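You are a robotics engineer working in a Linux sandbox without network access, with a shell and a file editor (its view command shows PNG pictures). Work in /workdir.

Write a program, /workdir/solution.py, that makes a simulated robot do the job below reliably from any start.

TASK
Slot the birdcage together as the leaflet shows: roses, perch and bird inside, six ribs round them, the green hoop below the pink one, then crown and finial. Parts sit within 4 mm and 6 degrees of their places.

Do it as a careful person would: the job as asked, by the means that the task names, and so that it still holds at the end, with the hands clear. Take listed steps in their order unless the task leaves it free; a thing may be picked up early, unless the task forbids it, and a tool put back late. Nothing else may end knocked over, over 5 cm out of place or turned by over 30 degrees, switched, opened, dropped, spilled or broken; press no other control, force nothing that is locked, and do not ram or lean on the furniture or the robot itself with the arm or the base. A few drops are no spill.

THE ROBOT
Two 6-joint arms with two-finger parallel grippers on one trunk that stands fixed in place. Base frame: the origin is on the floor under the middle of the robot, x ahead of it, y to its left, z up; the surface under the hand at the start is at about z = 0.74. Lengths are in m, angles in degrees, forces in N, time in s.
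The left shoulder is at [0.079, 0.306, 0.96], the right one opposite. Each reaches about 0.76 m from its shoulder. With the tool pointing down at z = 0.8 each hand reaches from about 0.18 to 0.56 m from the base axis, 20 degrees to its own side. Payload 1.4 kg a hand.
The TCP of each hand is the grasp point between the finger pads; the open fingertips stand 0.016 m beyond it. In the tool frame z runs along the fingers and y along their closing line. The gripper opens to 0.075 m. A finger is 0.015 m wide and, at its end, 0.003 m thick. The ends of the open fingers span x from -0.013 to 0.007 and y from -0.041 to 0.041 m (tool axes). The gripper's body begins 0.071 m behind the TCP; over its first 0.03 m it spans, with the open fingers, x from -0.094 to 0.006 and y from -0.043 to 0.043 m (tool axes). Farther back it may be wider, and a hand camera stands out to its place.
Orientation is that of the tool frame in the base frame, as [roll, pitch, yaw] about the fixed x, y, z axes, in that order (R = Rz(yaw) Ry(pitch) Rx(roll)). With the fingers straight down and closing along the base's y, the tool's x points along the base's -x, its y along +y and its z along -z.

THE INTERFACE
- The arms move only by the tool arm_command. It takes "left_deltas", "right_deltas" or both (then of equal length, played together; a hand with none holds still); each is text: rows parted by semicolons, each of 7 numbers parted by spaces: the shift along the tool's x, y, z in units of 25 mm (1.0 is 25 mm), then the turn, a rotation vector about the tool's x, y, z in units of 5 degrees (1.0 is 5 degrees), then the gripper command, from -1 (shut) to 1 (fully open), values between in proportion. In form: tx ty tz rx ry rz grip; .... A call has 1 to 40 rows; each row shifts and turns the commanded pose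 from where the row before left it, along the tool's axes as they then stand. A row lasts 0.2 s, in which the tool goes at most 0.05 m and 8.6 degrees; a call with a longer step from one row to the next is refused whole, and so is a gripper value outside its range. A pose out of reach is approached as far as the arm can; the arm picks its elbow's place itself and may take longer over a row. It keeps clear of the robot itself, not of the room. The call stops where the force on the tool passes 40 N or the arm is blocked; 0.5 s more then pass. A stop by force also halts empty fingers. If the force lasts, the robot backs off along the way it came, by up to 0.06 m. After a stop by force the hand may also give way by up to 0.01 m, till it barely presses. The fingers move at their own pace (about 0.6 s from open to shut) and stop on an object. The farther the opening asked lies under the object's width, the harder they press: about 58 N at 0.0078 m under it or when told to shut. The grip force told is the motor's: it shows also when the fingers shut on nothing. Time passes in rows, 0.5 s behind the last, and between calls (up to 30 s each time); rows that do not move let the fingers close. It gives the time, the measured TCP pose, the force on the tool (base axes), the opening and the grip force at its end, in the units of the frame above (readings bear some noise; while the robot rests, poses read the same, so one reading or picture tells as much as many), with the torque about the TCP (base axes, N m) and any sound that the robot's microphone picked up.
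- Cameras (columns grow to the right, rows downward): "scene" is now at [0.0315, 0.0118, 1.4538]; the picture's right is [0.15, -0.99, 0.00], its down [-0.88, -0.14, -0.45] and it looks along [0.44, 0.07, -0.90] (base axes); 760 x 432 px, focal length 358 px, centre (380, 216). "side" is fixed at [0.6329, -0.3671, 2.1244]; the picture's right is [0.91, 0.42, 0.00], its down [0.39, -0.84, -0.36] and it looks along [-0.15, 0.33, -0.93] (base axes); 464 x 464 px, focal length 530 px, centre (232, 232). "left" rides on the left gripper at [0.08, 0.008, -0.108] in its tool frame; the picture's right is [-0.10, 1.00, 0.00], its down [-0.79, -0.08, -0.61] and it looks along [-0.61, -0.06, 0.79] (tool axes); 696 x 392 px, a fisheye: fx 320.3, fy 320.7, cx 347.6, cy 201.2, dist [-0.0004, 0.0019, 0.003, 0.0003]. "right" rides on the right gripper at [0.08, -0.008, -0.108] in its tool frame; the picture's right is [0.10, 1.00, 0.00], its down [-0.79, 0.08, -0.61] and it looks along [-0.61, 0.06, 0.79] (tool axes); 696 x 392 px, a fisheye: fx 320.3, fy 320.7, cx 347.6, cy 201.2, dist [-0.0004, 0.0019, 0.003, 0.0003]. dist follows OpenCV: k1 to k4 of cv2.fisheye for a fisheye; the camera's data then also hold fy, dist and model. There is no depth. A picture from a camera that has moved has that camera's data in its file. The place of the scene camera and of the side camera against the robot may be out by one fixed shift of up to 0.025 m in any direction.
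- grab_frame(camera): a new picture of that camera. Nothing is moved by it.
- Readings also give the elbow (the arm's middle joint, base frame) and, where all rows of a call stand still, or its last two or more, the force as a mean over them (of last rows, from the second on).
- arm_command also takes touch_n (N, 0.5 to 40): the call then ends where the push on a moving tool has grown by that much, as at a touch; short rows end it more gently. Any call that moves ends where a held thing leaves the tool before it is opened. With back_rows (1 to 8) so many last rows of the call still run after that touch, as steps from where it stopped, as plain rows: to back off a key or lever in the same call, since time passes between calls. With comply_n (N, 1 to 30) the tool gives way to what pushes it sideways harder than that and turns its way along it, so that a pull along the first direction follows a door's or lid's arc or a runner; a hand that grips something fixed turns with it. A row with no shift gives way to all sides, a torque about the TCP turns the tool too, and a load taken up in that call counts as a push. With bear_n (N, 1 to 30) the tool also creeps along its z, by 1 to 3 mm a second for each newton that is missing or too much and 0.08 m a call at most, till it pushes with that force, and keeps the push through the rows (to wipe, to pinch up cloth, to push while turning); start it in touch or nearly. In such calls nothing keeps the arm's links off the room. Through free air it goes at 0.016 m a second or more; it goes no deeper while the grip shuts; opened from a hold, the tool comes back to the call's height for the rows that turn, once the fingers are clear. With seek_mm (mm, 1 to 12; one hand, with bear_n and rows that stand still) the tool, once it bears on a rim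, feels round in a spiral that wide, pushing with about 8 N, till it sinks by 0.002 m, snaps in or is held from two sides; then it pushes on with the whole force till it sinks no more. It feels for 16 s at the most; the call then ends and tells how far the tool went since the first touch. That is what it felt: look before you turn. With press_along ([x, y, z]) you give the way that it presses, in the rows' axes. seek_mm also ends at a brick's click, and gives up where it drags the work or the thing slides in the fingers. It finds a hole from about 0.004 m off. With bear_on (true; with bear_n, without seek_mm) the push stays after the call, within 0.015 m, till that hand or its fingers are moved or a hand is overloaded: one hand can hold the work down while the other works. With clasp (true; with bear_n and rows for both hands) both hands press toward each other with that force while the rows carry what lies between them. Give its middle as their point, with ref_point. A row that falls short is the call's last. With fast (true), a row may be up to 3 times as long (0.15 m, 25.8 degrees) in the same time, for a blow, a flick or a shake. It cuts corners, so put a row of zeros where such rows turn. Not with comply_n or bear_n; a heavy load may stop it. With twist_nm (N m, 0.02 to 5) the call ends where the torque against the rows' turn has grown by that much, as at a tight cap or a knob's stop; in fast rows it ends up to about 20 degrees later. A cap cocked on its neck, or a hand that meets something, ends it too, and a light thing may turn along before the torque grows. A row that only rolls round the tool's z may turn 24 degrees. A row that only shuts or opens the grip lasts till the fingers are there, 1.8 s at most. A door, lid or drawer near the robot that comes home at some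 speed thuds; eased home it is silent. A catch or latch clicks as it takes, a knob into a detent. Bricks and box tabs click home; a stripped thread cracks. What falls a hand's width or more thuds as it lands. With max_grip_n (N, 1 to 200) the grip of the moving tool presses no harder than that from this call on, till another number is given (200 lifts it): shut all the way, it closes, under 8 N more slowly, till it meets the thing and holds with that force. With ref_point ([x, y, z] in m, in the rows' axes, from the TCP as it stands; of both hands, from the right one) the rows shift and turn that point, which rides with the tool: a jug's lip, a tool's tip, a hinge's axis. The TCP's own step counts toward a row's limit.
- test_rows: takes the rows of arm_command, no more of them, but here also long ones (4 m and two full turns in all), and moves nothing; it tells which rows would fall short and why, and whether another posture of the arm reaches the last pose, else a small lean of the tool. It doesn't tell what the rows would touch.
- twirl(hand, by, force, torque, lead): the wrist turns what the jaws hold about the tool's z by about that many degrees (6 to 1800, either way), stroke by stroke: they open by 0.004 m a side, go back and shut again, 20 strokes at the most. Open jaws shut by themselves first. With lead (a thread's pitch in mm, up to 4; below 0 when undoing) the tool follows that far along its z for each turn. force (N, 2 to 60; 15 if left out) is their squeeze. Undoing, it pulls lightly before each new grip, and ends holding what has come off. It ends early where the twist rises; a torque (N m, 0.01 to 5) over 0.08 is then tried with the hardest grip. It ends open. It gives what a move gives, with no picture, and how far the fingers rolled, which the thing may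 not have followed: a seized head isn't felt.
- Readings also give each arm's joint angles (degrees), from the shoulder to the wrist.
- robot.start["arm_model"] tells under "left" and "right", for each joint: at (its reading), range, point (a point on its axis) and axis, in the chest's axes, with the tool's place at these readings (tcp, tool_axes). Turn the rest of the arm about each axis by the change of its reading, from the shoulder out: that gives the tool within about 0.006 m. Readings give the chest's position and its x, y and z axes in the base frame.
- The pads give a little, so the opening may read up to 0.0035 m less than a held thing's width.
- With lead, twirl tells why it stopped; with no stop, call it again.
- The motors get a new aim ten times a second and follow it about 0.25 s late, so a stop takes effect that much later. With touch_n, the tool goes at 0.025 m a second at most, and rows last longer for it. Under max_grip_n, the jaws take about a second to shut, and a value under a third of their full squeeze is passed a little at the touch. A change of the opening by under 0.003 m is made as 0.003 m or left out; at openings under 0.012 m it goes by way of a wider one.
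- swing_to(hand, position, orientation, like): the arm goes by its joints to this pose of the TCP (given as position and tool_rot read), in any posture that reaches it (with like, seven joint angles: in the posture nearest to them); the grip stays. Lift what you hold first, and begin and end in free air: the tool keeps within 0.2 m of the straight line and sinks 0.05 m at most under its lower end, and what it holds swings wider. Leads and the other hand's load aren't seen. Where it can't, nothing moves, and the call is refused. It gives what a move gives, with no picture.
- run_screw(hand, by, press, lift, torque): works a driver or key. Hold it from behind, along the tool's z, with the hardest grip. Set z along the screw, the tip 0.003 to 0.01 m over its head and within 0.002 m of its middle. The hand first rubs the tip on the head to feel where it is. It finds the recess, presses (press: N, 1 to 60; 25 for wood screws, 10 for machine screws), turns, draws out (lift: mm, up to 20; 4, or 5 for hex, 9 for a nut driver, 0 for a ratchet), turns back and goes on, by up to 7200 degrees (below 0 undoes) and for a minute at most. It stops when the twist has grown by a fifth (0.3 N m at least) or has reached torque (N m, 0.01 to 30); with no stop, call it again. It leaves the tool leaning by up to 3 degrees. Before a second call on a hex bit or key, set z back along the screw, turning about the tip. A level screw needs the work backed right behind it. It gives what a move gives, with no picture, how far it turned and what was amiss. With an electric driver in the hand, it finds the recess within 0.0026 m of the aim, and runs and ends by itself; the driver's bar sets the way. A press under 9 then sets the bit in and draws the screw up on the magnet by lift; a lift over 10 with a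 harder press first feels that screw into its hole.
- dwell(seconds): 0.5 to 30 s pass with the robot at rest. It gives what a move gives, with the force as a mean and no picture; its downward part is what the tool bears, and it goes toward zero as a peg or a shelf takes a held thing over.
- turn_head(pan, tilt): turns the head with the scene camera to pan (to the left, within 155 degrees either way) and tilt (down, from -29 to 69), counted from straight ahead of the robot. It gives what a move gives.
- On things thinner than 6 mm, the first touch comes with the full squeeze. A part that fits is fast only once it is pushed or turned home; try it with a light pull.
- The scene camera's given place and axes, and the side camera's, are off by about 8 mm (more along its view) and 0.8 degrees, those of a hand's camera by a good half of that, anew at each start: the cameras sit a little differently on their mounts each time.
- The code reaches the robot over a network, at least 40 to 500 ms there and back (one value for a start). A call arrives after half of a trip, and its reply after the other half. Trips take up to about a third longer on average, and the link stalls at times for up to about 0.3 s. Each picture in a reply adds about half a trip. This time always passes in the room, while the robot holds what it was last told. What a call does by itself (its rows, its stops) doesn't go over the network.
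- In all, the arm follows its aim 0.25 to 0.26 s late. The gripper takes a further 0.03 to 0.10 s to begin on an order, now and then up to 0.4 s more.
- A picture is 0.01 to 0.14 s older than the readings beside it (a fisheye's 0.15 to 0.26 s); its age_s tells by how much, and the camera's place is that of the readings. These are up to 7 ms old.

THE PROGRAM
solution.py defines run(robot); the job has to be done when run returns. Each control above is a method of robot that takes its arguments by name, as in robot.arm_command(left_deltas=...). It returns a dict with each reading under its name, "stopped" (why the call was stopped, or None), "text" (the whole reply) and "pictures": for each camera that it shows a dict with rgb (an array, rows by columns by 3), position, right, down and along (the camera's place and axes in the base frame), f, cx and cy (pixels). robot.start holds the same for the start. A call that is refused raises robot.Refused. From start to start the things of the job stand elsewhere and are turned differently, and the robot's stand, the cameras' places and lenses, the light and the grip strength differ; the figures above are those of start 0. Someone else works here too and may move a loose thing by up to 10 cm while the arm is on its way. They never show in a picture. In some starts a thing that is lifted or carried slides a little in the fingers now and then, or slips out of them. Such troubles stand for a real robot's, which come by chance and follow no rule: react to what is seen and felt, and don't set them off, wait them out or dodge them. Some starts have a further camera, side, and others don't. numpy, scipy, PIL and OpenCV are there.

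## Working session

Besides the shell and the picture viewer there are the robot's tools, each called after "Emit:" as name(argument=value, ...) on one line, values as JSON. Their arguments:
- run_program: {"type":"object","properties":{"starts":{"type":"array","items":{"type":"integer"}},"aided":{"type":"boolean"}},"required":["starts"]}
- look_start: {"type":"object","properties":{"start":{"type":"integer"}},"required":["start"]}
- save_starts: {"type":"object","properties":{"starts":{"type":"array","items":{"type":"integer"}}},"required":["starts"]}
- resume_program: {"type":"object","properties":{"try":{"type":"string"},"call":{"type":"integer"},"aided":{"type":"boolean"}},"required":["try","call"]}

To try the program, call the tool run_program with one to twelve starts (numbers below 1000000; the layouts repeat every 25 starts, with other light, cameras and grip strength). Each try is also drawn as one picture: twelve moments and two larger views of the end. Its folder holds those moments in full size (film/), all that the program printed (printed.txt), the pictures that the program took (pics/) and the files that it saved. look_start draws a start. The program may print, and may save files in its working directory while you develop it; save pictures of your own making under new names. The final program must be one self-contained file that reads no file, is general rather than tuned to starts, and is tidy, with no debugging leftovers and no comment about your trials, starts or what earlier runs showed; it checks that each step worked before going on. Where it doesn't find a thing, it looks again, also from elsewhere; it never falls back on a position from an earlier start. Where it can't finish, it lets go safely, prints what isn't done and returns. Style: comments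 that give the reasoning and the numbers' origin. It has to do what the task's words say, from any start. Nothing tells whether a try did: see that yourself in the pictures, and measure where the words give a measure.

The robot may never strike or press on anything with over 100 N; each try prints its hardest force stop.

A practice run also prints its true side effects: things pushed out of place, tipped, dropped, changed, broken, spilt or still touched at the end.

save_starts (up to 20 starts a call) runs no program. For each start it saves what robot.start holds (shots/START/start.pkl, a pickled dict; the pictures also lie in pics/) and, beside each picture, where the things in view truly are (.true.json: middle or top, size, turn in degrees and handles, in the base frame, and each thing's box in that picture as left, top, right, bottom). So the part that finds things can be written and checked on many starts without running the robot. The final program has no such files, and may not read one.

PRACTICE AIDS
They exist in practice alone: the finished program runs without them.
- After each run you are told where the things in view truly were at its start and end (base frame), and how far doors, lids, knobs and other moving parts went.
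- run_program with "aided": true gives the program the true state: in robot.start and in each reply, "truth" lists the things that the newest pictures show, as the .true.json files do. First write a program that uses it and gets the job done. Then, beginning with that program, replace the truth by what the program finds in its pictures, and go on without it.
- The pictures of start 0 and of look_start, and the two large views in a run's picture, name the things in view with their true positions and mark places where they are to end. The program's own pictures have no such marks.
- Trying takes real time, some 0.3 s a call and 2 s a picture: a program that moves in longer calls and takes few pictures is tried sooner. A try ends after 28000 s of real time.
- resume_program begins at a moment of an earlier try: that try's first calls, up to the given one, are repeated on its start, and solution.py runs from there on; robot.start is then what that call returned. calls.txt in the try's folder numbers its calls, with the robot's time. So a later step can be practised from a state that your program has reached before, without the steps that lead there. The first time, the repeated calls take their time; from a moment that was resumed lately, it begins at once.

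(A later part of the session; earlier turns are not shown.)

View /workdir/v/a.png

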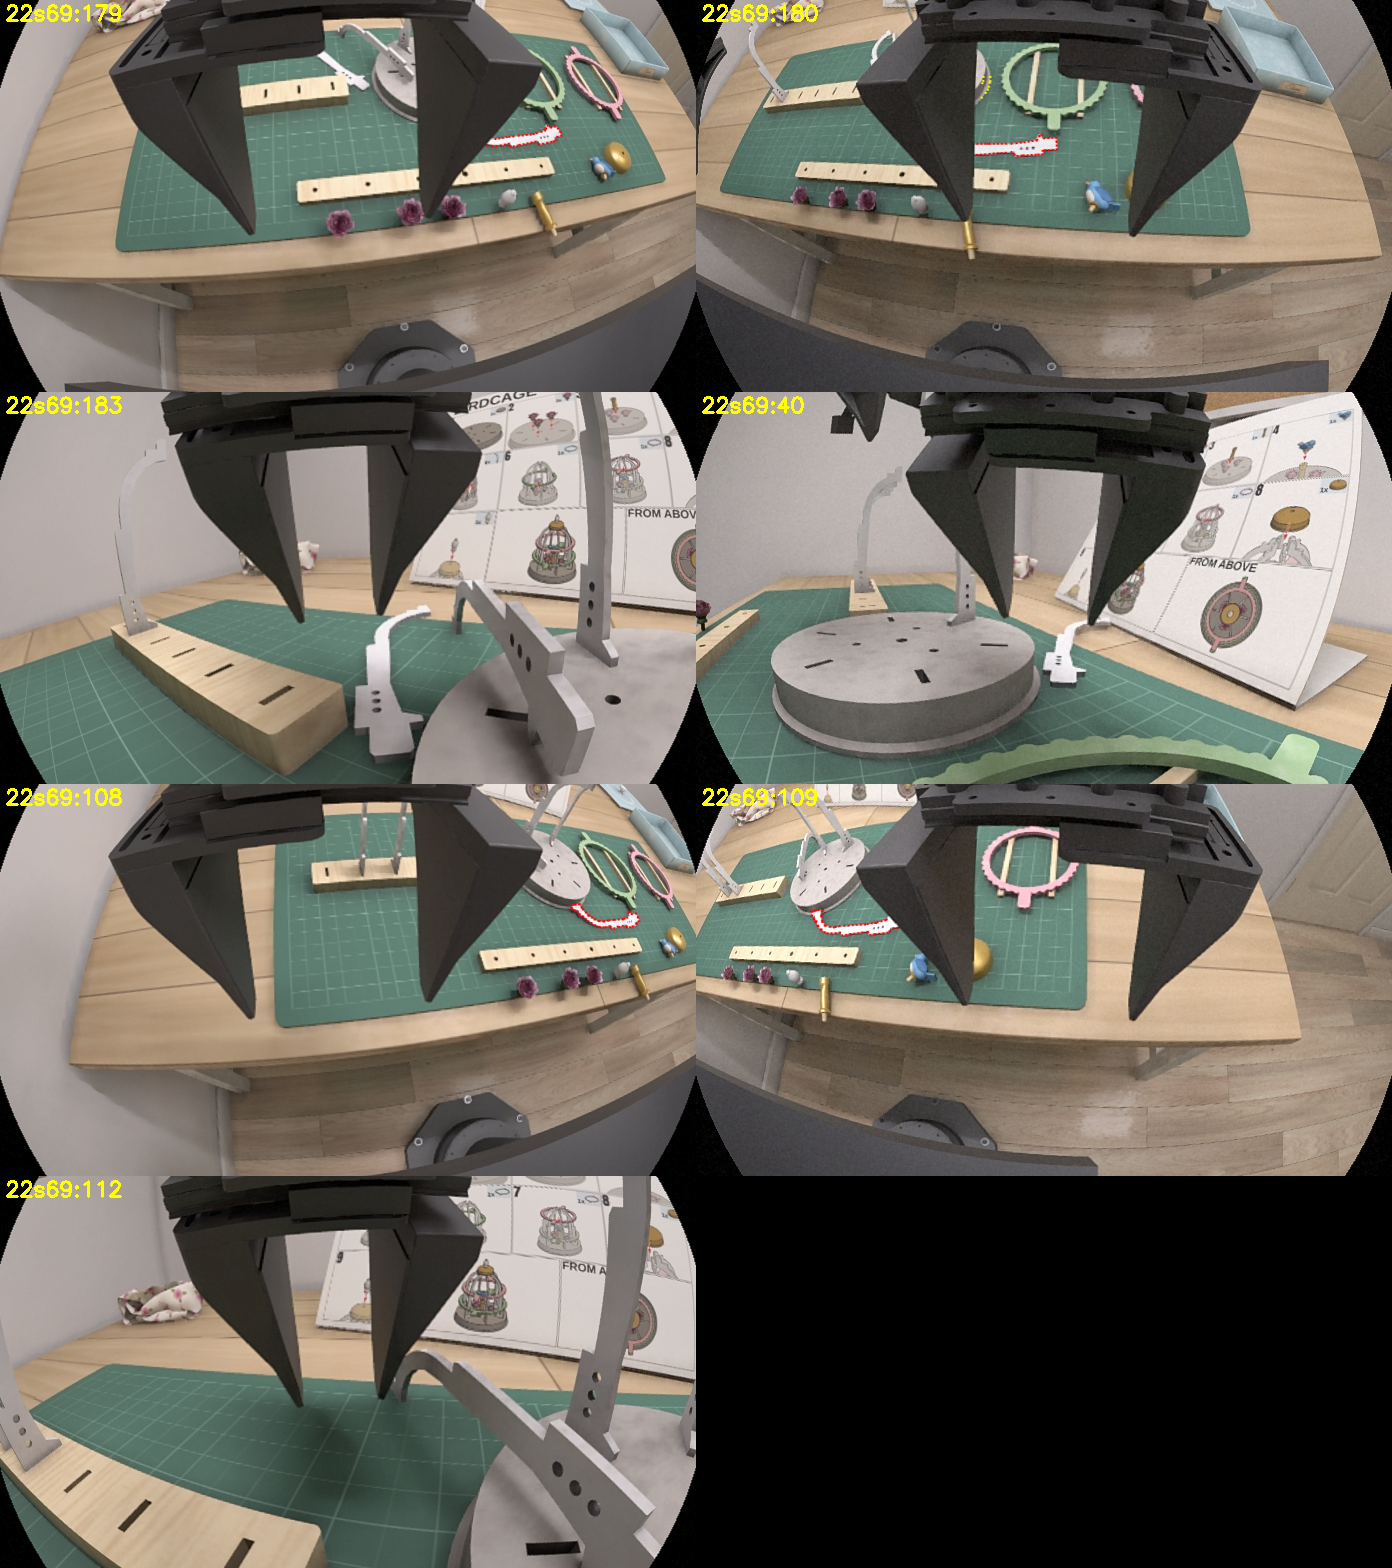

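```bash
cd /workdir; cp src_v9/j_find.py src/j_find.py; diff -r src src_v9 && echo same; sed -n 30,200p src/a_geom.py; cat src/b_view.py src/c_board.py src/d_arm.py
```

```text
same
    return cv2.Rodrigues(np.radians(np.asarray(vector, float)))[0]


def turn_of(R):
    return np.degrees(Rotation.from_matrix(R).as_rotvec())


def pose(R=None, p=(0, 0, 0)):
    T = np.eye(4)
    if R is not None:
        T[:3, :3] = R
    T[:3, 3] = p
    return T


def inverse(T):
    return pose(T[:3, :3].T, -T[:3, :3].T @ T[:3, 3])


def carry(T, points):
    return np.asarray(points, float) @ T[:3, :3].T + T[:3, 3]


def shifted(T, by):
    return pose(T[:3, :3], T[:3, 3] + by)


def nudged(T, step, about=None):
    """T turned by step[3:] about a point (its own origin by default) and shifted by step[:3]."""
    about = T[:3, 3] if about is None else about
    R = turn(step[3:])
    return pose(R @ T[:3, :3], R @ (T[:3, 3] - about) + about + step[:3])


def step_between(A, B):
    """The step that nudges A into B."""
    return np.r_[B[:3, 3] - A[:3, 3], turn_of(B[:3, :3] @ A[:3, :3].T)]


def spread_of(mm, degrees, R=np.eye(3)):
    """The covariance of a step, from its spreads along and about the axes of R."""
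    both = np.kron(np.eye(2), R)
    return both @ np.diag(np.r_[np.broadcast_to(mm, 3), np.broadcast_to(degrees, 3)] ** 2.0) @ both.T


def spread_at(covariance, offset):
    """The same uncertainty, told for steps about a point that lies offset away."""
    lever = np.eye(6)
    lever[:3, 3:] = np.radians(np.cross(np.eye(3), offset)).T
    return lever @ covariance @ lever.T


def spread_turned(covariance, R):
    both = np.kron(np.eye(2), R)
    return both @ covariance @ both.T


def angle_between(a, b):
    return np.degrees(np.arccos(np.clip(np.sum(unit(a) * unit(b), -1), -1, 1)))


def swing(a, b):
    """The smallest rotation that takes direction a to direction b."""
    axis = np.cross(a, b)
    if np.linalg.norm(axis) < 1e-9:
        axis = np.cross(a, [0.3, 0.5, 0.8])
    return turn(unit(axis) * angle_between(a, b))


def heading(degrees):
    a = np.radians(degrees)
    return np.stack([np.cos(a), np.sin(a), np.zeros_like(a)], -1)


# ----------------------------------------------------------------------------------------------
# Pictures
# ----------------------------------------------------------------------------------------------

class View:
    """A picture with its lens, and the camera's pose T in whatever frame is being worked in."""

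    def __init__(self, picture):
        self.rgb = np.asarray(picture["rgb"], np.float32)
        self.height, self.width = self.rgb.shape[:2]
        self.f = np.array([picture["f"], picture.get("fy", picture["f"])], float)
        self.centre = np.array([picture["cx"], picture["cy"]], float)
        self.dist = picture.get("dist")
        u, _, vt = np.linalg.svd(np.c_[picture["right"], picture["down"], picture["along"]])
        self.told = pose(u @ vt, np.asarray(picture["position"], float) * 1000)
        self.T = self.told.copy()
        self.screens = []                 # the two grippers and the robot's beam, as (solid, pose)
        self.arms = (), ()                # the centres and radii of balls that stand for the arms in view
        self.balanced = None              # rgb scaled so that the cage's floor would be (1, 1, 1)
        self.has_mat = True               # whether enough of the board's marks are in view
        self.located = False              # whether T has been found from the picture itself
        self.tool = self.opening = None   # of the hand that the camera rides on

    def _bend(self, angle):
        k, a2 = self.dist, angle * angle
        return 1 + a2 * (k[0] + a2 * (k[1] + a2 * (k[2] + a2 * k[3])))

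    def pixels(self, points, T=None):
        T = self.T if T is None else T
        c = (np.asarray(points, float) - T[:3, 3]) @ T[:3, :3]
        if self.dist is None:
            scale = 1 / np.maximum(c[..., 2], 1e-3)
        else:
            r = np.hypot(c[..., 0], c[..., 1]) + 1e-9
            angle = np.arctan2(r, c[..., 2])
            scale = angle * self._bend(angle) / r
        return c[..., :2] * scale[..., None] * self.f + self.centre

    def own_rays(self, pixels):
        """Unit rays in the camera's axes."""
        m = (np.asarray(pixels, float) - self.centre) / self.f
        if self.dist is None:
            return unit(np.concatenate([m, np.ones_like(m[..., :1])], -1))
        r = angle = np.linalg.norm(m, axis=-1, keepdims=True) + 1e-9
        for _ in range(4):
            angle = r / self._bend(angle)
        return np.concatenate([m / r * np.sin(angle), np.cos(angle)], -1)

    def rays(self, pixels):
        return self.own_rays(pixels) @ self.T[:3, :3].T

    def on_level(self, pixels, z):
        """Where the rays of these pixels meet the level plane at height z."""
        d = self.rays(pixels)
        return self.T[:3, 3] + d * (z - self.T[2, 3]) / np.minimum(d[..., 2:], -1e-3)

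    def shows(self, pixels, margin=3):
        inside = ((pixels >= margin) & (pixels <= [self.width - 1 - margin, self.height - 1 - margin])).all(-1)
        if self.dist is not None:
            # The fisheye's image circle ends about 350 px from the centre.
            inside &= np.linalg.norm(pixels - self.centre, axis=-1) < 335
        return inside


def sample(image, pixels):
    """Bilinear look-up at an array of pixels of any shape."""
    flat = np.clip(pixels.reshape(-1, 2), -10, 2000).astype(np.float32)
    width = 512
    padded = np.resize(flat, (-(-max(len(flat), 1) // width), width, 2)) if len(flat) else np.zeros((1, 1, 2), "f")
    out = cv2.remap(image, padded, None, cv2.INTER_LINEAR, borderMode=cv2.BORDER_REPLICATE)
    return out.reshape((-1,) + image.shape[2:])[:len(flat)].reshape(pixels.shape[:-1] + image.shape[2:])


# ----------------------------------------------------------------------------------------------
# The craft board. Its frame is the one that all work is done in: origin on the mat under the middle
# of the cage floor, x away from the robot, z up. The sizes were measured against the mat's grid.
# ----------------------------------------------------------------------------------------------

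MAT = (-214.8, 145.4, -449.6, 449.6)      # x from, x to, y from, y to
MAT_THICKNESS, TABLE_HEIGHT, TABLE_FRONT = 6, 740, -250
GRID, CELL = (-195, 125, -430, 430), 20   # the outermost grid lines, and their pitch
FLOOR_RADIUS, FLOOR_TOP = 82, 25.2
ROSE_RADIUS, SLOT_RADIUS = 29, 58         # from the floor's middle to the roses' holes and the ribs' slots
ROSE_ANGLES, SLOT_ANGLES = (60, -60, 180), (30, -30, -90, -150, 150, 90)
RACK, RACK_TOP = (-35, 5.5, 125, 395.5), 20
STRIP, STRIP_TOP = (-178.2, -151.6, -139.8, 200.3), 12
STRIP_HOLES = [(-165, y, STRIP_TOP) for y in range(-120, 181, 60)]
RAILS = [((-60, 80, y + side - 4, y + side + 4), 8) for y in (-187, -366) for side in (-34, 34)]   # under the hoops
BATTENS = [(RACK, RACK_TOP), (STRIP, STRIP_TOP), *RAILS]


def in_box(p, box, grow=0.0):
    return ((p[..., 0] > box[0] - grow) & (p[..., 0] < box[1] + grow)
            & (p[..., 1] > box[2] - grow) & (p[..., 1] < box[3] + grow))


def ground_under(points, grow=2.0):
    return np.where(in_box(points, MAT, grow), 0.0, -MAT_THICKNESS)


def support_under(points, grow=0.0):
    """The height of what a thing would come to lie on: table, mat, a batten or the cage's floor."""
    z = np.where(np.hypot(points[..., 0], points[..., 1]) < FLOOR_RADIUS + grow, FLOOR_TOP, ground_under(points, grow))
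    for box, top in BATTENS:
        z = np.where(in_box(points, box, grow), top, z)
    return z


def mat_mask(view):
    """The mat is the only teal thing: green well over red, blue between the two."""
    r, g, b = cv2.split(cv2.GaussianBlur(view.rgb, (0, 0), 1.2) + 4)
    return (g > 1.14 * r) & (g > 0.99 * b) & (b > 0.93 * r) & (g > 20)


def white_of(view):
    """The colour that the cage's floor has in this light, from the mat's, or None with too little mat in view."""
    mat = mat_mask(view)
    return np.median(view.rgb[mat], 0) * np.float32([2.95, 1.95, 2.17]) if mat.sum() > 5000 else None


def sees_mat(eye, rays):
    """Which rays end on bare mat, given the fixtures that stand on it."""
    slope = rays[:, :2] / np.maximum(-rays[:, 2:], 1e-3)
    bare = in_box(eye[:2] + slope * (eye[2] + MAT_THICKNESS / 2), MAT, 1.0)
    for share in (0, 0.5, 1):
        bare &= np.hypot(*(eye[:2] + slope * (eye[2] - share * FLOOR_TOP)).T) > FLOOR_RADIUS
        bare &= ~in_box(eye[:2] + slope * (eye[2] - share * RACK_TOP), RACK)
        bare &= ~in_box(eye[:2] + slope * (eye[2] - share * STRIP_TOP), STRIP)
    return bare


def find_board(views):
    """The board's rough pose in the base frame: the one that best explains which pixels are teal."""
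    looks = []
    for view in views:
        v, u = np.mgrid[4:view.height:9, 4:view.width:9].reshape(2, -1)
        rays = view.own_rays(np.c_[u, v]) @ view.told[:3, :3].T
        use = (rays[:, 2] < -0.3) & (view.rgb[v, u].max(1) > 45)
        looks.append((view.told[:3, 3], rays[use], mat_mask(view)[v, u][use]))

    def placed(x, y, yaw):
        return pose(turn(Z * yaw), [x, y, TABLE_HEIGHT + MAT_THICKNESS])

    def cost(place):
        back, total = inverse(placed(*place)), 0
        for eye, rays, teal in looks:
            bare = sees_mat(carry(back, eye), rays @ back[:3, :3].T)
            total += np.sum(teal & ~bare) + 0.3 * np.sum(bare & ~teal)      # arms and parts hide some mat
        return total

    best = min(itertools.product(range(350, 651, 60), range(-240, 241, 60), (-15, 0, 15)), key=cost)
    for step in (30, 30, 15, 15, 8, 4):
        best = min((best + np.array(d) * [step, step, step / 6] for d in itertools.product((0, -1, 1), repeat=3)), key=cost)
    return placed(*best)


# ----------------------------------------------------------------------------------------------
# The arms. Link lengths are those of robot.start["arm_model"]; poses here are in the base frame.
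# Joints: azimuth, shoulder, elbow, wrist pitch, wrist yaw, roll.
# ----------------------------------------------------------------------------------------------

HANDS = ("left", "right")
OTHER = {"left": "right", "right": "left"}
SHOULDER = {"left": np.array([60.0, 300, 960]), "right": np.array([60.0, -300, 960])}
SHOULDER_OUT, UPPER_ARM, WRIST_LINK = 20, 264, 74
FOREARM, FOREARM_BEND = np.hypot(245, 60), np.arctan2(60, 245)
WRIST_TO_TCP = np.array([44, 0, 166.3])
JOINT_LOW = np.array([-140, -88, 14, -88, -88, -118.0])   # an elbow under 14 degrees is past stretched
JOINT_HIGH = np.array([140, 118, 175, 88, 88, 118.0])
# The true angles less their readings, up to 10 degrees, as learnt from pictures. The robot's limits go by the readings.
MISREAD = {hand: np.zeros(6) for hand in HANDS}


def about(axis, radians):
    """Rotation matrices about one coordinate axis, for an array of angles."""
    c, s = np.cos(radians), np.sin(radians)
    i, j = (axis + 1) % 3, (axis + 2) % 3
    R = np.zeros(np.shape(radians) + (3, 3))
    R[..., axis, axis], R[..., i, i], R[..., j, j], R[..., j, i], R[..., i, j] = 1, c, c, s, -s
    return R


def joints_for(hand, T):
    """Joint angles for an array of tool poses, and how many degrees each stays clear of the limits."""
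    R, wrist = T[..., :3, :3], T[..., :3, 3] - T[..., :3, :3] @ WRIST_TO_TCP - SHOULDER[hand]
    azimuth = np.arctan2(wrist[..., 1], wrist[..., 0])
    R = about(2, -azimuth) @ R
    yaw, pitch = np.arcsin(np.clip(R[..., 1, 2], -1, 1)), np.arctan2(-R[..., 2, 2], R[..., 0, 2])
    out = np.hypot(wrist[..., 0], wrist[..., 1]) - SHOULDER_OUT - WRIST_LINK * np.cos(pitch)
    up = wrist[..., 2] + WRIST_LINK * np.sin(pitch)
    span = np.hypot(out, up)
    inner = np.arccos(np.clip((UPPER_ARM ** 2 + FOREARM ** 2 - span ** 2) / (2 * UPPER_ARM * FOREARM), -1, 1))
    shoulder = np.arctan2(out, up) - np.arctan2(FOREARM * np.sin(inner), UPPER_ARM - FOREARM * np.cos(inner))
    elbow = np.pi - inner + FOREARM_BEND
    rest = about(1, -np.pi / 2) @ about(2, -yaw) @ about(1, -pitch) @ R
    q = np.degrees(np.stack([azimuth, shoulder, elbow, pitch - shoulder - elbow + np.pi / 2, yaw,
                             np.arctan2(rest[..., 1, 0], rest[..., 0, 0])], -1))
    room = np.minimum(q - JOINT_LOW - np.maximum(MISREAD[hand], 0), JOINT_HIGH + np.minimum(MISREAD[hand], 0) - q)
    room[..., 2] -= 15 * (q[..., 2] < 60)                 # near full stretch a few mm cost many degrees
    return q, room.min(-1)


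def chain(hand, joints):
    """For an array of postures: a point on each joint's axis, the axes, and the tool's pose."""
    q = np.moveaxis(np.radians(joints), -1, 0)
    slope, pitch = q[1] + q[2] - np.pi / 2 - FOREARM_BEND, q[1] + q[2] + q[3] - np.pi / 2
    plane = about(2, q[0])
    falls = np.stack([0 * slope, 0 * slope, q[1] - np.pi / 2, slope, pitch, pitch], -1)
    links = about(1, falls)[..., 0] * np.array([0, SHOULDER_OUT, UPPER_ARM, FOREARM, WRIST_LINK, 0])[:, None]
    points = SHOULDER[hand] + np.cumsum(links, -2) @ np.swapaxes(plane, -1, -2)
    wrist = plane @ about(1, pitch)
    T = np.zeros(np.shape(pitch) + (4, 4))
    T[..., :3, :3] = wrist @ about(2, q[4]) @ about(1, np.pi / 2) @ about(2, q[5])
    T[..., :3, 3], T[..., 3, 3] = points[..., 5, :] + T[..., :3, :3] @ WRIST_TO_TCP, 1
    axes = np.stack([plane[..., 2], plane[..., 1], plane[..., 1], plane[..., 1], wrist[..., 2], T[..., :3, 2]], -2)
    return points, axes, T


def within_reach(hand, T):
    """T, drawn in if it would all but stretch the arm: past stretched the elbow folds the wrong way and the hand sinks."""
    joints = joints_for(hand, T)[0]
    lack = 27 - joints[2]
    return chain(hand, joints + lack * np.array([0, -0.5, 1, -0.5, 0, 0]))[2] if lack > 0 else T


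def tool_turn(towards, tilt, roll=0.0):
    """The tool leaning from straight down towards a heading, its camera behind and below when roll is 0."""
    return turn(Z * towards) @ turn(-Y * tilt) @ turn(Y * 180) @ turn(Z * roll)


class ArmError:
    """Learns, from located pictures, how far the true tool pose lies from the one that the motors tell.

    A Gaussian process in the base frame: joint offsets, sag under gravity and a shift of the whole board explain
    most of it; a part that is smooth in the posture and a part that fades with travel take the rest."""

    def __init__(self, hand, read):
        self.hand, self.sights, self.solved = hand, [], None
        self.last_joints, self.travel, self.play = joints_for(hand, read)[0], 0.0, 0.0

    def _after(self, joints):
        """The degrees travelled in all, and the side to which the azimuth's gear play (0.3 degrees) is taken up."""
        change = joints - self.last_joints
        return self.travel + np.abs(change).max(), np.clip(self.play + change[0] / 0.15, -1, 1)

    def moved_to(self, read):
        joints = joints_for(self.hand, read)[0]
        (self.travel, self.play), self.last_joints = self._after(joints), joints

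    def _terms(self, read):
        joints = joints_for(self.hand, read)[0]
        points, axes, T = chain(self.hand, joints)
        J = np.c_[np.radians(np.cross(axes, T[:3, 3] - points)), axes].T
        masses = np.array([points[2], points[3], carry(T, [-44, 0, -100])])
        carried = np.array([[0, 0, 0], [1.5, 1, 1], [0, 1, 1], [0, 0, 1], [0, 0, 1], [0, 0, 0.3]])
        load = (np.einsum("jmk,jk->jm", np.cross(masses - points[:, None], -Z), axes) * carried).sum(1)
        whole = np.eye(6)
        whole[:3, 3:] = np.radians(np.cross(np.eye(3), T[:3, 3] - SHOULDER[self.hand])).T
        travel, play = self._after(joints)
        linear = np.c_[2.0 * J, J * load / [1, 1000, 500, 150, 150, 40], whole * [10, 10, 4, 0.7, 0.7, 1],
                       np.kron(np.eye(2), T[:3, :3]) * [0.7, 0.7, 0.7, 0.3, 0.3, 0.3], 0.1 * play * J[:, 0]]
        return joints, travel, linear, np.c_[J * [0.5, 0.5, 0.7, 1, 1, 1], np.diag([2.5, 2.5, 2.5, 0.2, 0.2, 0.2])]

    @staticmethod
    def _kernel(a, b):
        apart = np.sum(((a[0][:, None] - b[0]) / 35) ** 2, -1)
        near = 0.2 ** 2 * np.exp(-0.5 * apart) + 0.15 ** 2 * np.exp(-np.abs(a[1][:, None] - b[1]) / 60)
        return (np.concatenate(a[2]) @ np.concatenate(b[2]).T
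                + np.kron(near, np.ones((6, 6))) * (np.concatenate(a[3]) @ np.concatenate(b[3]).T))

    def learn(self, read, true, covariance):
        self.sights = self.sights[-39:] + [(*self._terms(read), step_between(read, true), covariance)]
        known = [np.array(column) for column in zip(*self.sights)]
        gain = np.linalg.inv(self._kernel(known, known) + block_diag(*known[5]))
        self.solved = known, gain, gain @ known[4].ravel()

    def mean_shift(self):
        return np.mean([sight[4][:3] for sight in self.sights] or [np.zeros(3)], 0)

    def true_pose(self, read):
        """The likeliest true pose for a reading, and its covariance."""
        here = [np.array([term]) for term in self._terms(read)]
        if self.solved is None:
            return read, self._kernel(here, here)
        known, gain, weights = self.solved
        link = self._kernel(here, known)
        return nudged(read, link @ weights), self._kernel(here, here) - link @ gain @ link.T

    def reading_for(self, true):
        read = true
        for _ in range(3):
            read = nudged(read, step_between(self.true_pose(read)[0], true))
        return read
```

```bash
cd /workdir; cat src/f_fit.py
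```

```text
# ----------------------------------------------------------------------------------------------
# Fitting a shape's outline to the edges in one or more pictures
# ----------------------------------------------------------------------------------------------

def likeness(rgb, colour):
    """From 0 to 1: how well white-balanced colours go with an entry (or array of entries) of COLOURS."""
    log, entry = np.log(np.maximum(rgb, 0) + 0.04), COLOUR_TABLE[colour]
    light = np.log(np.maximum(rgb.mean(-1), 0) + 0.04)
    off = (((log[..., 0] - log[..., 1] - entry[..., 0]) / entry[..., 2]) ** 2
           + ((log[..., 2] - log[..., 1] - entry[..., 1]) / entry[..., 3]) ** 2
           + ((light - np.clip(light, entry[..., 4], entry[..., 5])) / 0.2) ** 2)
    return np.exp(-0.5 * np.maximum(off - 1, 0))


def behind_balls(eye, rays, distance, balls):
    offsets = np.reshape(balls[0], (-1, 3)) - eye
    along = rays @ offsets.T
    return ((np.sum(offsets ** 2, 1) - along ** 2 < np.square(balls[1])) & (along > balls[1])
            & (along < np.reshape(distance, (-1, 1)))).any(1)


def in_sight(eye, points, screens, balls, slack=1.0):
    rays, distance = unit(points - eye), np.linalg.norm(points - eye, axis=1)
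    free = ~behind_balls(eye, rays, distance, balls)
    for solid, T in screens:
        free[free] = solid.cast(T, eye, rays[free])[0] > distance[free] - slack
    return free


def unhidden(view, points, screens, slack=1.0):
    """Which points the camera sees past the arms and the given (solid, pose) pairs."""
    free = view.shows(view.pixels(points))
    free[free] = in_sight(view.T[:3, 3], points[free], screens, view.arms, slack)
    return free


def outline(solid, T, view, screens=(), pitch=2.0):
    """Visible outline points about pitch pixels apart: place, outward direction, colour inside, roughness."""
    eye = view.T[:3, 3]
    local_eye = (eye - T[:3, 3]) @ T[:3, :3]
    points, outward, colours = [], [], []
    for corners, middle, colour in zip(solid.corners, solid.middles, solid.colours):
        sight, offsets = unit(middle - local_eye), corners - local_eye
        right = unit(np.array([sight[1] - 0.3 * sight[2], 0.5 * sight[2] - sight[0], 0.3 * sight[0] - 0.5 * sight[1]]))
        flat = offsets @ np.array([right, np.cross(sight, right)]).T / np.maximum(offsets @ sight, 1)[:, None] * view.f[0]
        loop = cv2.convexHull(flat.astype(np.float32), returnPoints=False)[:, 0]
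        loop = np.r_[loop, loop[0]]
        way = np.r_[0, np.cumsum(np.linalg.norm(np.diff(flat[loop], axis=0), axis=1) + 1e-9)]
        stops = np.arange(min(pitch, way[-1]) / 2, way[-1], pitch)
        k = np.searchsorted(way, stops) - 1
        edges = corners[loop[k + 1]] - corners[loop[k]]
        found = corners[loop[k]] + edges * ((stops - way[k]) / (way[k + 1] - way[k]))[:, None]
        points.append(found)
        outward.append(np.cross(edges, found - local_eye))
        colours.append(np.full(len(found), colour))
    local, colours = np.vstack(points), np.concatenate(colours)
    points, outward = carry(T, local), unit(np.vstack(outward)) @ T[:3, :3].T
    distance = np.linalg.norm(points - eye, axis=1)
    pixel = (distance / view.f[0])[:, None] * outward
    keep = solid.cast(T, eye, unit(points + 1.0 * pixel - eye))[1] != colours
    reach, inside = solid.cast(T, eye, unit(points[keep] - 1.0 * pixel[keep] - eye))
    keep[keep] = (inside == colours[keep]) & (reach > distance[keep] - 0.6 * solid.radius - 3)
    for side in (-2, 2):
        keep[keep] = unhidden(view, points[keep] + side * pixel[keep], screens)
    return points[keep], outward[keep], colours[keep], solid.rough(local[keep])


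GRID_LINE = -1      # in place of a colour: a thin light line on the mat rather than an edge


def edge_strength(line, colours):
    """Along rows of colours half a pixel apart: a signal that peaks at edges, and each place's worth as one."""
    inside, outside = (line[:, :-8] + line[:, 1:-7]) / 2, (line[:, 8:] + line[:, 7:-1]) / 2
    change, tint = line[:, 6:-2] + line[:, 5:-3] - line[:, 3:-5] - line[:, 2:-6], unit(inside + outside + 0.05)
    size = np.sqrt(np.sum(change ** 2, -1) + 3 * np.sum(np.cross(change, tint) ** 2, -1))
    # Thin lines and shadows leave the tint alike on both sides, so tint counts more than brightness.
    jump = outside - inside
    contrast = np.sqrt(np.sum(jump ** 2, -1) + 12 * np.sum(np.cross(jump, tint) ** 2, -1))
    contrast /= np.linalg.norm(inside + outside, axis=-1) / 2 + 0.15
    weight = (contrast ** 2 / (contrast ** 2 + 0.2 ** 2) * (0.15 + 0.85 * likeness(inside, colours[:, None]))
              * (1 - 0.5 * likeness(outside, colours[:, None])))
    return size, weight


def line_strength(line):
    light = np.log(line.sum(-1) + 0.1)
    ridge = (light[:, 3:-5] + light[:, 4:-4] + light[:, 5:-3]) / 3 - (light[:, :-8] + light[:, 8:]) / 2
    sides = np.minimum(*(likeness(side, COLOUR_NAMES.index("mat")) for side in (line[:, :-8], line[:, 8:])))
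    return ridge, sides * np.maximum(ridge, 0) ** 2 / (ridge ** 2 + 0.035 ** 2)


def edge_candidates(view, pixels, normals, colours, reach):
    """The four likeliest edges on each search line: offsets (px) and weights from 0 to 1."""
    step = 0.5
    offsets = np.arange(-reach - 3, reach + 3.01, step)
    spots, along = pixels[:, None] + offsets[:, None] * normals[:, None], normals[:, None, ::-1] * [1, -1]
    if colours[0] == GRID_LINE:
        size, weight = line_strength(sum(sample(view.balanced, spots + k * along) for k in (-2.4, -0.8, 0.8, 2.4)) / 4)
    else:
        size, weight = edge_strength(sum(sample(view.balanced, spots + k * along) for k in (-0.5, 0.5)) / 2, colours)
    before, here, after = size[:, :-2], size[:, 1:-1], size[:, 2:]
    weight = weight[:, 1:-1] * ((here > before) & (here >= after))
    places = offsets[5:-5] + step * np.clip((before - after) / np.minimum(2 * (before + after - 2 * here), -1e-9), -1, 1)
    best = np.argsort(-weight, 1)[:, :4]
    return np.take_along_axis(places, best, 1), np.take_along_axis(weight, best, 1)


Fit = collections.namedtuple("Fit", "T covariance support count weakest")


def fit_edges(outlines, guess, covariance, rounds=4, tries=1500, swell=0.01):
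    """The pose near guess whose outlines lie best on edges. outlines(T) gives (view, outline) pairs.

    covariance is the guess's, for a step about its origin; swell is by how many pixels each outline as a whole may be
    fatter or thinner than the shape's. support is the share of all points that found their edge, weakest the least
    such share of any one outline that has points enough to tell."""
    dice, prior = np.random.default_rng(1), np.linalg.inv(covariance)
    T, spread = guess, covariance
    for round_ in range(rounds):
        J, places, weights, blur = [], [], [], []
        for view, (points, outward, colours, rough) in outlines(T):
            if len(points):
                pixels = view.pixels(points)
                normals = view.pixels(points + 0.1 * outward) - pixels
                scale = np.linalg.norm(normals, axis=1) * 10
                J.append(np.c_[outward, np.radians(np.cross(points - T[:3, 3], outward))] * scale[:, None])
                reach = int(np.clip(2.5 * np.sqrt(np.sum(J[-1] @ spread * J[-1], 1).max()) + 3, 4, 40))
                found = edge_candidates(view, pixels, unit(normals), colours, reach)
                places.append(found[0]), weights.append(found[1]), blur.append(rough * scale)
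        if sum(map(len, J)) < 12:
            return Fit(guess, covariance, 0.0, 0, 0.0)
        ends = np.cumsum([len(rows) for rows in J])[:-1]
        J, places, weights, blur = np.vstack(J), np.vstack(places), np.vstack(weights), np.concatenate(blur)
        home, x = step_between(T, guess), np.zeros(6)
        # Neighbouring points err together: about ten of them count as one measurement.
        worth = 0.1
        if round_ < rounds - 2:
            some = slice(None, None, len(J) // 150 + 1)
            cloud = spread
            for width in (2.5, 1.8, 1.3):
                steps = np.vstack([x, x + dice.standard_normal((tries, 6)) @ np.linalg.cholesky(cloud).T])
                miss = ((steps @ J[some].T)[..., None] - places[some]).astype(np.float32)
                score = (weights[some] * np.exp(-0.5 * miss ** 2 / (width ** 2 + blur[some, None] ** 2))).max(2).mean(1)
                score = 3 * worth * len(J) * score - 0.5 * np.sum((steps - home) @ prior * (steps - home), 1)
                top = steps[np.argsort(-score)[:25]]
                x, cloud = top[0], (top - top[0]).T @ (top - top[0]) / len(top) + 0.003 * spread
        J = np.c_[J, block_diag(*np.split(np.ones((len(J), 1)), ends))]         # the swells are further unknowns
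        x, home = (np.pad(step, (0, len(ends) + 1)) for step in (x, home))
        belief = block_diag(prior, np.eye(len(ends) + 1) / swell ** 2)
        for width in (1.5, 1.5, 1.0, 1.0, 0.8, 0.8):
            variance = (width ** 2 + blur ** 2)[:, None]
            miss = places - (J @ x)[:, None]
            match = weights * np.exp(-0.5 * miss ** 2 / variance)
            share = worth * match / (match.sum(1, keepdims=True) + 0.12) / (0.4 ** 2 + blur[:, None] ** 2)
            H = (J.T * share.sum(1)) @ J + belief
            x = x + np.linalg.solve(H, J.T @ (share * miss).sum(1) + belief @ (home - x))
        T, doubt = nudged(T, x[:6]), np.linalg.inv(H)[:6, :6]
        spread = 0.12 * spread + 4 * doubt
    support = np.minimum(1.6 * (weights * np.exp(-0.5 * miss ** 2 / (1.2 ** 2 + blur[:, None] ** 2))).max(1), 1)
    weakest = min([support.mean()] + [some.mean() for some in np.split(support, ends) if len(some) >= 25])
    return Fit(T, doubt, support.mean(), len(J), weakest)


def fit_solid(solid, guess, covariance, views, screens=(), **options):
    """Each view brings its own fingers as screens; further screens are whatever else may stand in the way."""
    pitch = 2.0 if solid.radius < 50 else 3.5
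    return fit_edges(lambda T: [(v, outline(solid, T, v, [*v.screens, *screens], pitch)) for v in views],
                     guess, covariance, **options)


def line_marks(a, b, colour):
    """Points 1 mm apart on a sharp edge or a grid line, as rows of place, tangent, outward direction and colour."""
    a, b = np.array(a, float), np.array(b, float)
    count = int(np.linalg.norm(b - a))
    return np.c_[a + (np.arange(count)[:, None] + 0.5) / count * (b - a),
                 np.tile(np.r_[unit(b - a), np.cross(unit(b - a), Z), colour], (count, 1))]


def box_marks(sides, z, colour, angle=0):
    corners = carry(pose(turn(Z * angle)), [(sides[i], sides[j], z) for i, j in ((0, 2), (1, 2), (1, 3), (0, 3), (0, 2))])
    return np.vstack([line_marks(a, b, COLOUR_NAMES.index(colour)) for a, b in zip(corners, corners[1:])])


def circle_marks(centre, radius, colour):
    out = heading(np.arange(0, 360, 57.3 / radius))
    return np.c_[centre + radius * out, np.cross(Z, out), out, np.full(len(out), COLOUR_NAMES.index(colour))]


EDGE_MARKS = np.vstack([box_marks(MAT, 0, "mat"), box_marks(RACK, RACK_TOP, "wood"), box_marks(STRIP, STRIP_TOP, "wood")])
GRID_MARKS = np.vstack([line_marks((x, GRID[2], 0), (x, GRID[3], 0), GRID_LINE) for x in range(GRID[0], GRID[1] + 1, CELL)]
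                       + [line_marks((GRID[0], y, 0), (GRID[1], y, 0), GRID_LINE) for y in range(GRID[2], GRID[3] + 1, CELL)])
FLOOR_MARKS = np.vstack([circle_marks(Z * FLOOR_TOP, FLOOR_RADIUS, "white"), circle_marks(Z * FLOOR_TOP, 3.55, "hole")]
                        + [circle_marks(heading(angle) * ROSE_RADIUS + Z * FLOOR_TOP, 2.6, "hole") for angle in ROSE_ANGLES]
                        + [box_marks((SLOT_RADIUS - 8.1, SLOT_RADIUS + 8.1, -2, 2), FLOOR_TOP, "hole", angle)
                           for angle in SLOT_ANGLES])
LOCATED = 0.58          # a true fit of the board has a support of 0.65 to 0.95, one that is a cell off about 0.5


def marks_outline(marks, T, view, screens):
    """Those of the marks, carried by T, that a picture shows, in the form of an outline."""
    points, colours = carry(T, marks[:, :3]), marks[:, 9].astype(int)
    tangents, outward = marks[:, 3:6] @ T[:3, :3].T, marks[:, 6:9] @ T[:3, :3].T
    eye, pixels = view.T[:3, 3], view.pixels(points)
    across = unit(np.cross(tangents, points - eye))
    squeeze, scale = np.sum(across * outward, 1), view.f[0] / np.linalg.norm(points - eye, axis=1)
    # Thinned out evenly in the picture; the floor's holes count most, as they are what the parts go into.
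    sorts = [colours == GRID_LINE, colours == COLOUR_NAMES.index("hole")]
    pitch, width, rough = (np.select(sorts, values, rest) for values, rest in (([9, 1.5], 5), ([2.9, 1.8], 10), ([0, 0.1], 0.6)))
    way = np.cumsum(np.minimum(np.linalg.norm(view.pixels(points + tangents) - pixels, axis=1) / pitch, 1))
    keep = (np.diff(np.floor(way), prepend=0) > 0) & view.shows(pixels, 6) & (np.abs(squeeze) * scale * width > 1)
    keep[keep] = unhidden(view, points[keep] + 0.3 * Z, [*view.screens, *screens], 3)
    return points[keep], (across * np.sign(squeeze)[:, None])[keep], colours[keep], rough[keep]


def fit_move(outlines, guess, covariance, rounds, tries=1500):
    """The move that brings (view, outline) pairs, all as one, onto edges. covariance is for steps about the origin."""
    return fit_edges(lambda T: [(view, (carry(T, points), outward @ T[:3, :3].T, *rest))
                                for view, (points, outward, *rest) in outlines], guess, covariance, rounds, tries)


def landmark_outline(solid, T, view, things):
    """The outline of a thing that has some play where it stands, and so counts for less than the board's marks."""
    *shape, rough = outline(solid, T, view, view.screens + [thing for thing in things if thing[1] is not T], 6.0)
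    return (*shape, rough + 1.0)


def locate_camera(view, covariance, screens, floor=None, landmarks=()):
    """Fits the board into a picture taken from about view.T, with the cage's floor if its pose is given, and with
    any landmarks, which are (solid, pose) pairs. Returns a Fit of the camera's pose."""
    lines, *edges = [(view, marks_outline(marks, T, view, screens))
                     for marks, T in ((GRID_MARKS, np.eye(4)), (EDGE_MARKS, np.eye(4)), (FLOOR_MARKS, floor)) if T is not None]
    edges += [(view, landmark_outline(solid, T, view, screens)) for solid, T in landmarks]
    # The edges say which cell of the grid it is; the grid then gives the fine fit.
    eye, T = view.T[:3, 3], np.eye(4)
    covariance = spread_at(covariance, -eye)
    if np.trace(covariance[:3, :3]) > 3 * 3.0 ** 2:
        coarse = fit_move(edges, T, covariance, 4)
        T, covariance = coarse.T, np.linalg.inv(np.linalg.inv(12 * coarse.covariance) + np.linalg.inv(covariance))
    fit = fit_move([*edges, lines], T, covariance, 3, 600)
    return fit._replace(T=inverse(fit.T) @ view.T, covariance=spread_at(fit.covariance, eye))


# Where the hand cameras are meant to sit, as the start's data give it. Each is really some mm off.
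MOUNT = {"left": pose(turn([-28.47, -31.37, 91.74]), [79.9, 7.7, -107.6]),
         "right": pose(turn([-30.55, -27.71, 81.08]), [79.9, -7.7, -107.6])}


def find_mount(hand, views):
    """The camera's true place on the gripper, from the outline of the open fingers in its own pictures."""
    def finger_edges(view, T):
        z, low = np.arange(15, -48, -1.0), np.arange(15, -20, -0.7)
        thick, back = np.interp(-z, -FINGER[:, 0], FINGER[:, 2]), np.interp(low, [-20, -10, 0, 8, 16],
                                                                            [-31.8, -25.6, -19.2, -12.6, -5.4])
        points, outward = [], []
        for side in (-1, 1):
            for curve, out in ((np.c_[0 * z + FINGER_FRONT, side * (view.opening / 2 + thick), z], side * Y),
                               (np.c_[back, 0 * low + side * view.opening / 2, low], -side * Y)):
                curve = carry(T, curve)
                across = unit(np.cross(np.gradient(curve, axis=0), curve - view.T[:3, 3]))
                points.append(curve), outward.append(across * np.sign(across @ out)[:, None])
        points = np.vstack(points)
        return points, np.vstack(outward), np.full(len(points), COLOUR_NAMES.index("dark")), np.zeros(len(points))

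    views = [copy.copy(view) for view in views]
    for view in views:
        view.T = MOUNT[hand]
    fit = fit_edges(lambda T: [(v, finger_edges(v, T)) for v in views], np.eye(4),
                    spread_at(spread_of(4.5, 0.3), -MOUNT[hand][:3, 3]), 5)
    return inverse(fit.T) @ MOUNT[hand], fit.support
```

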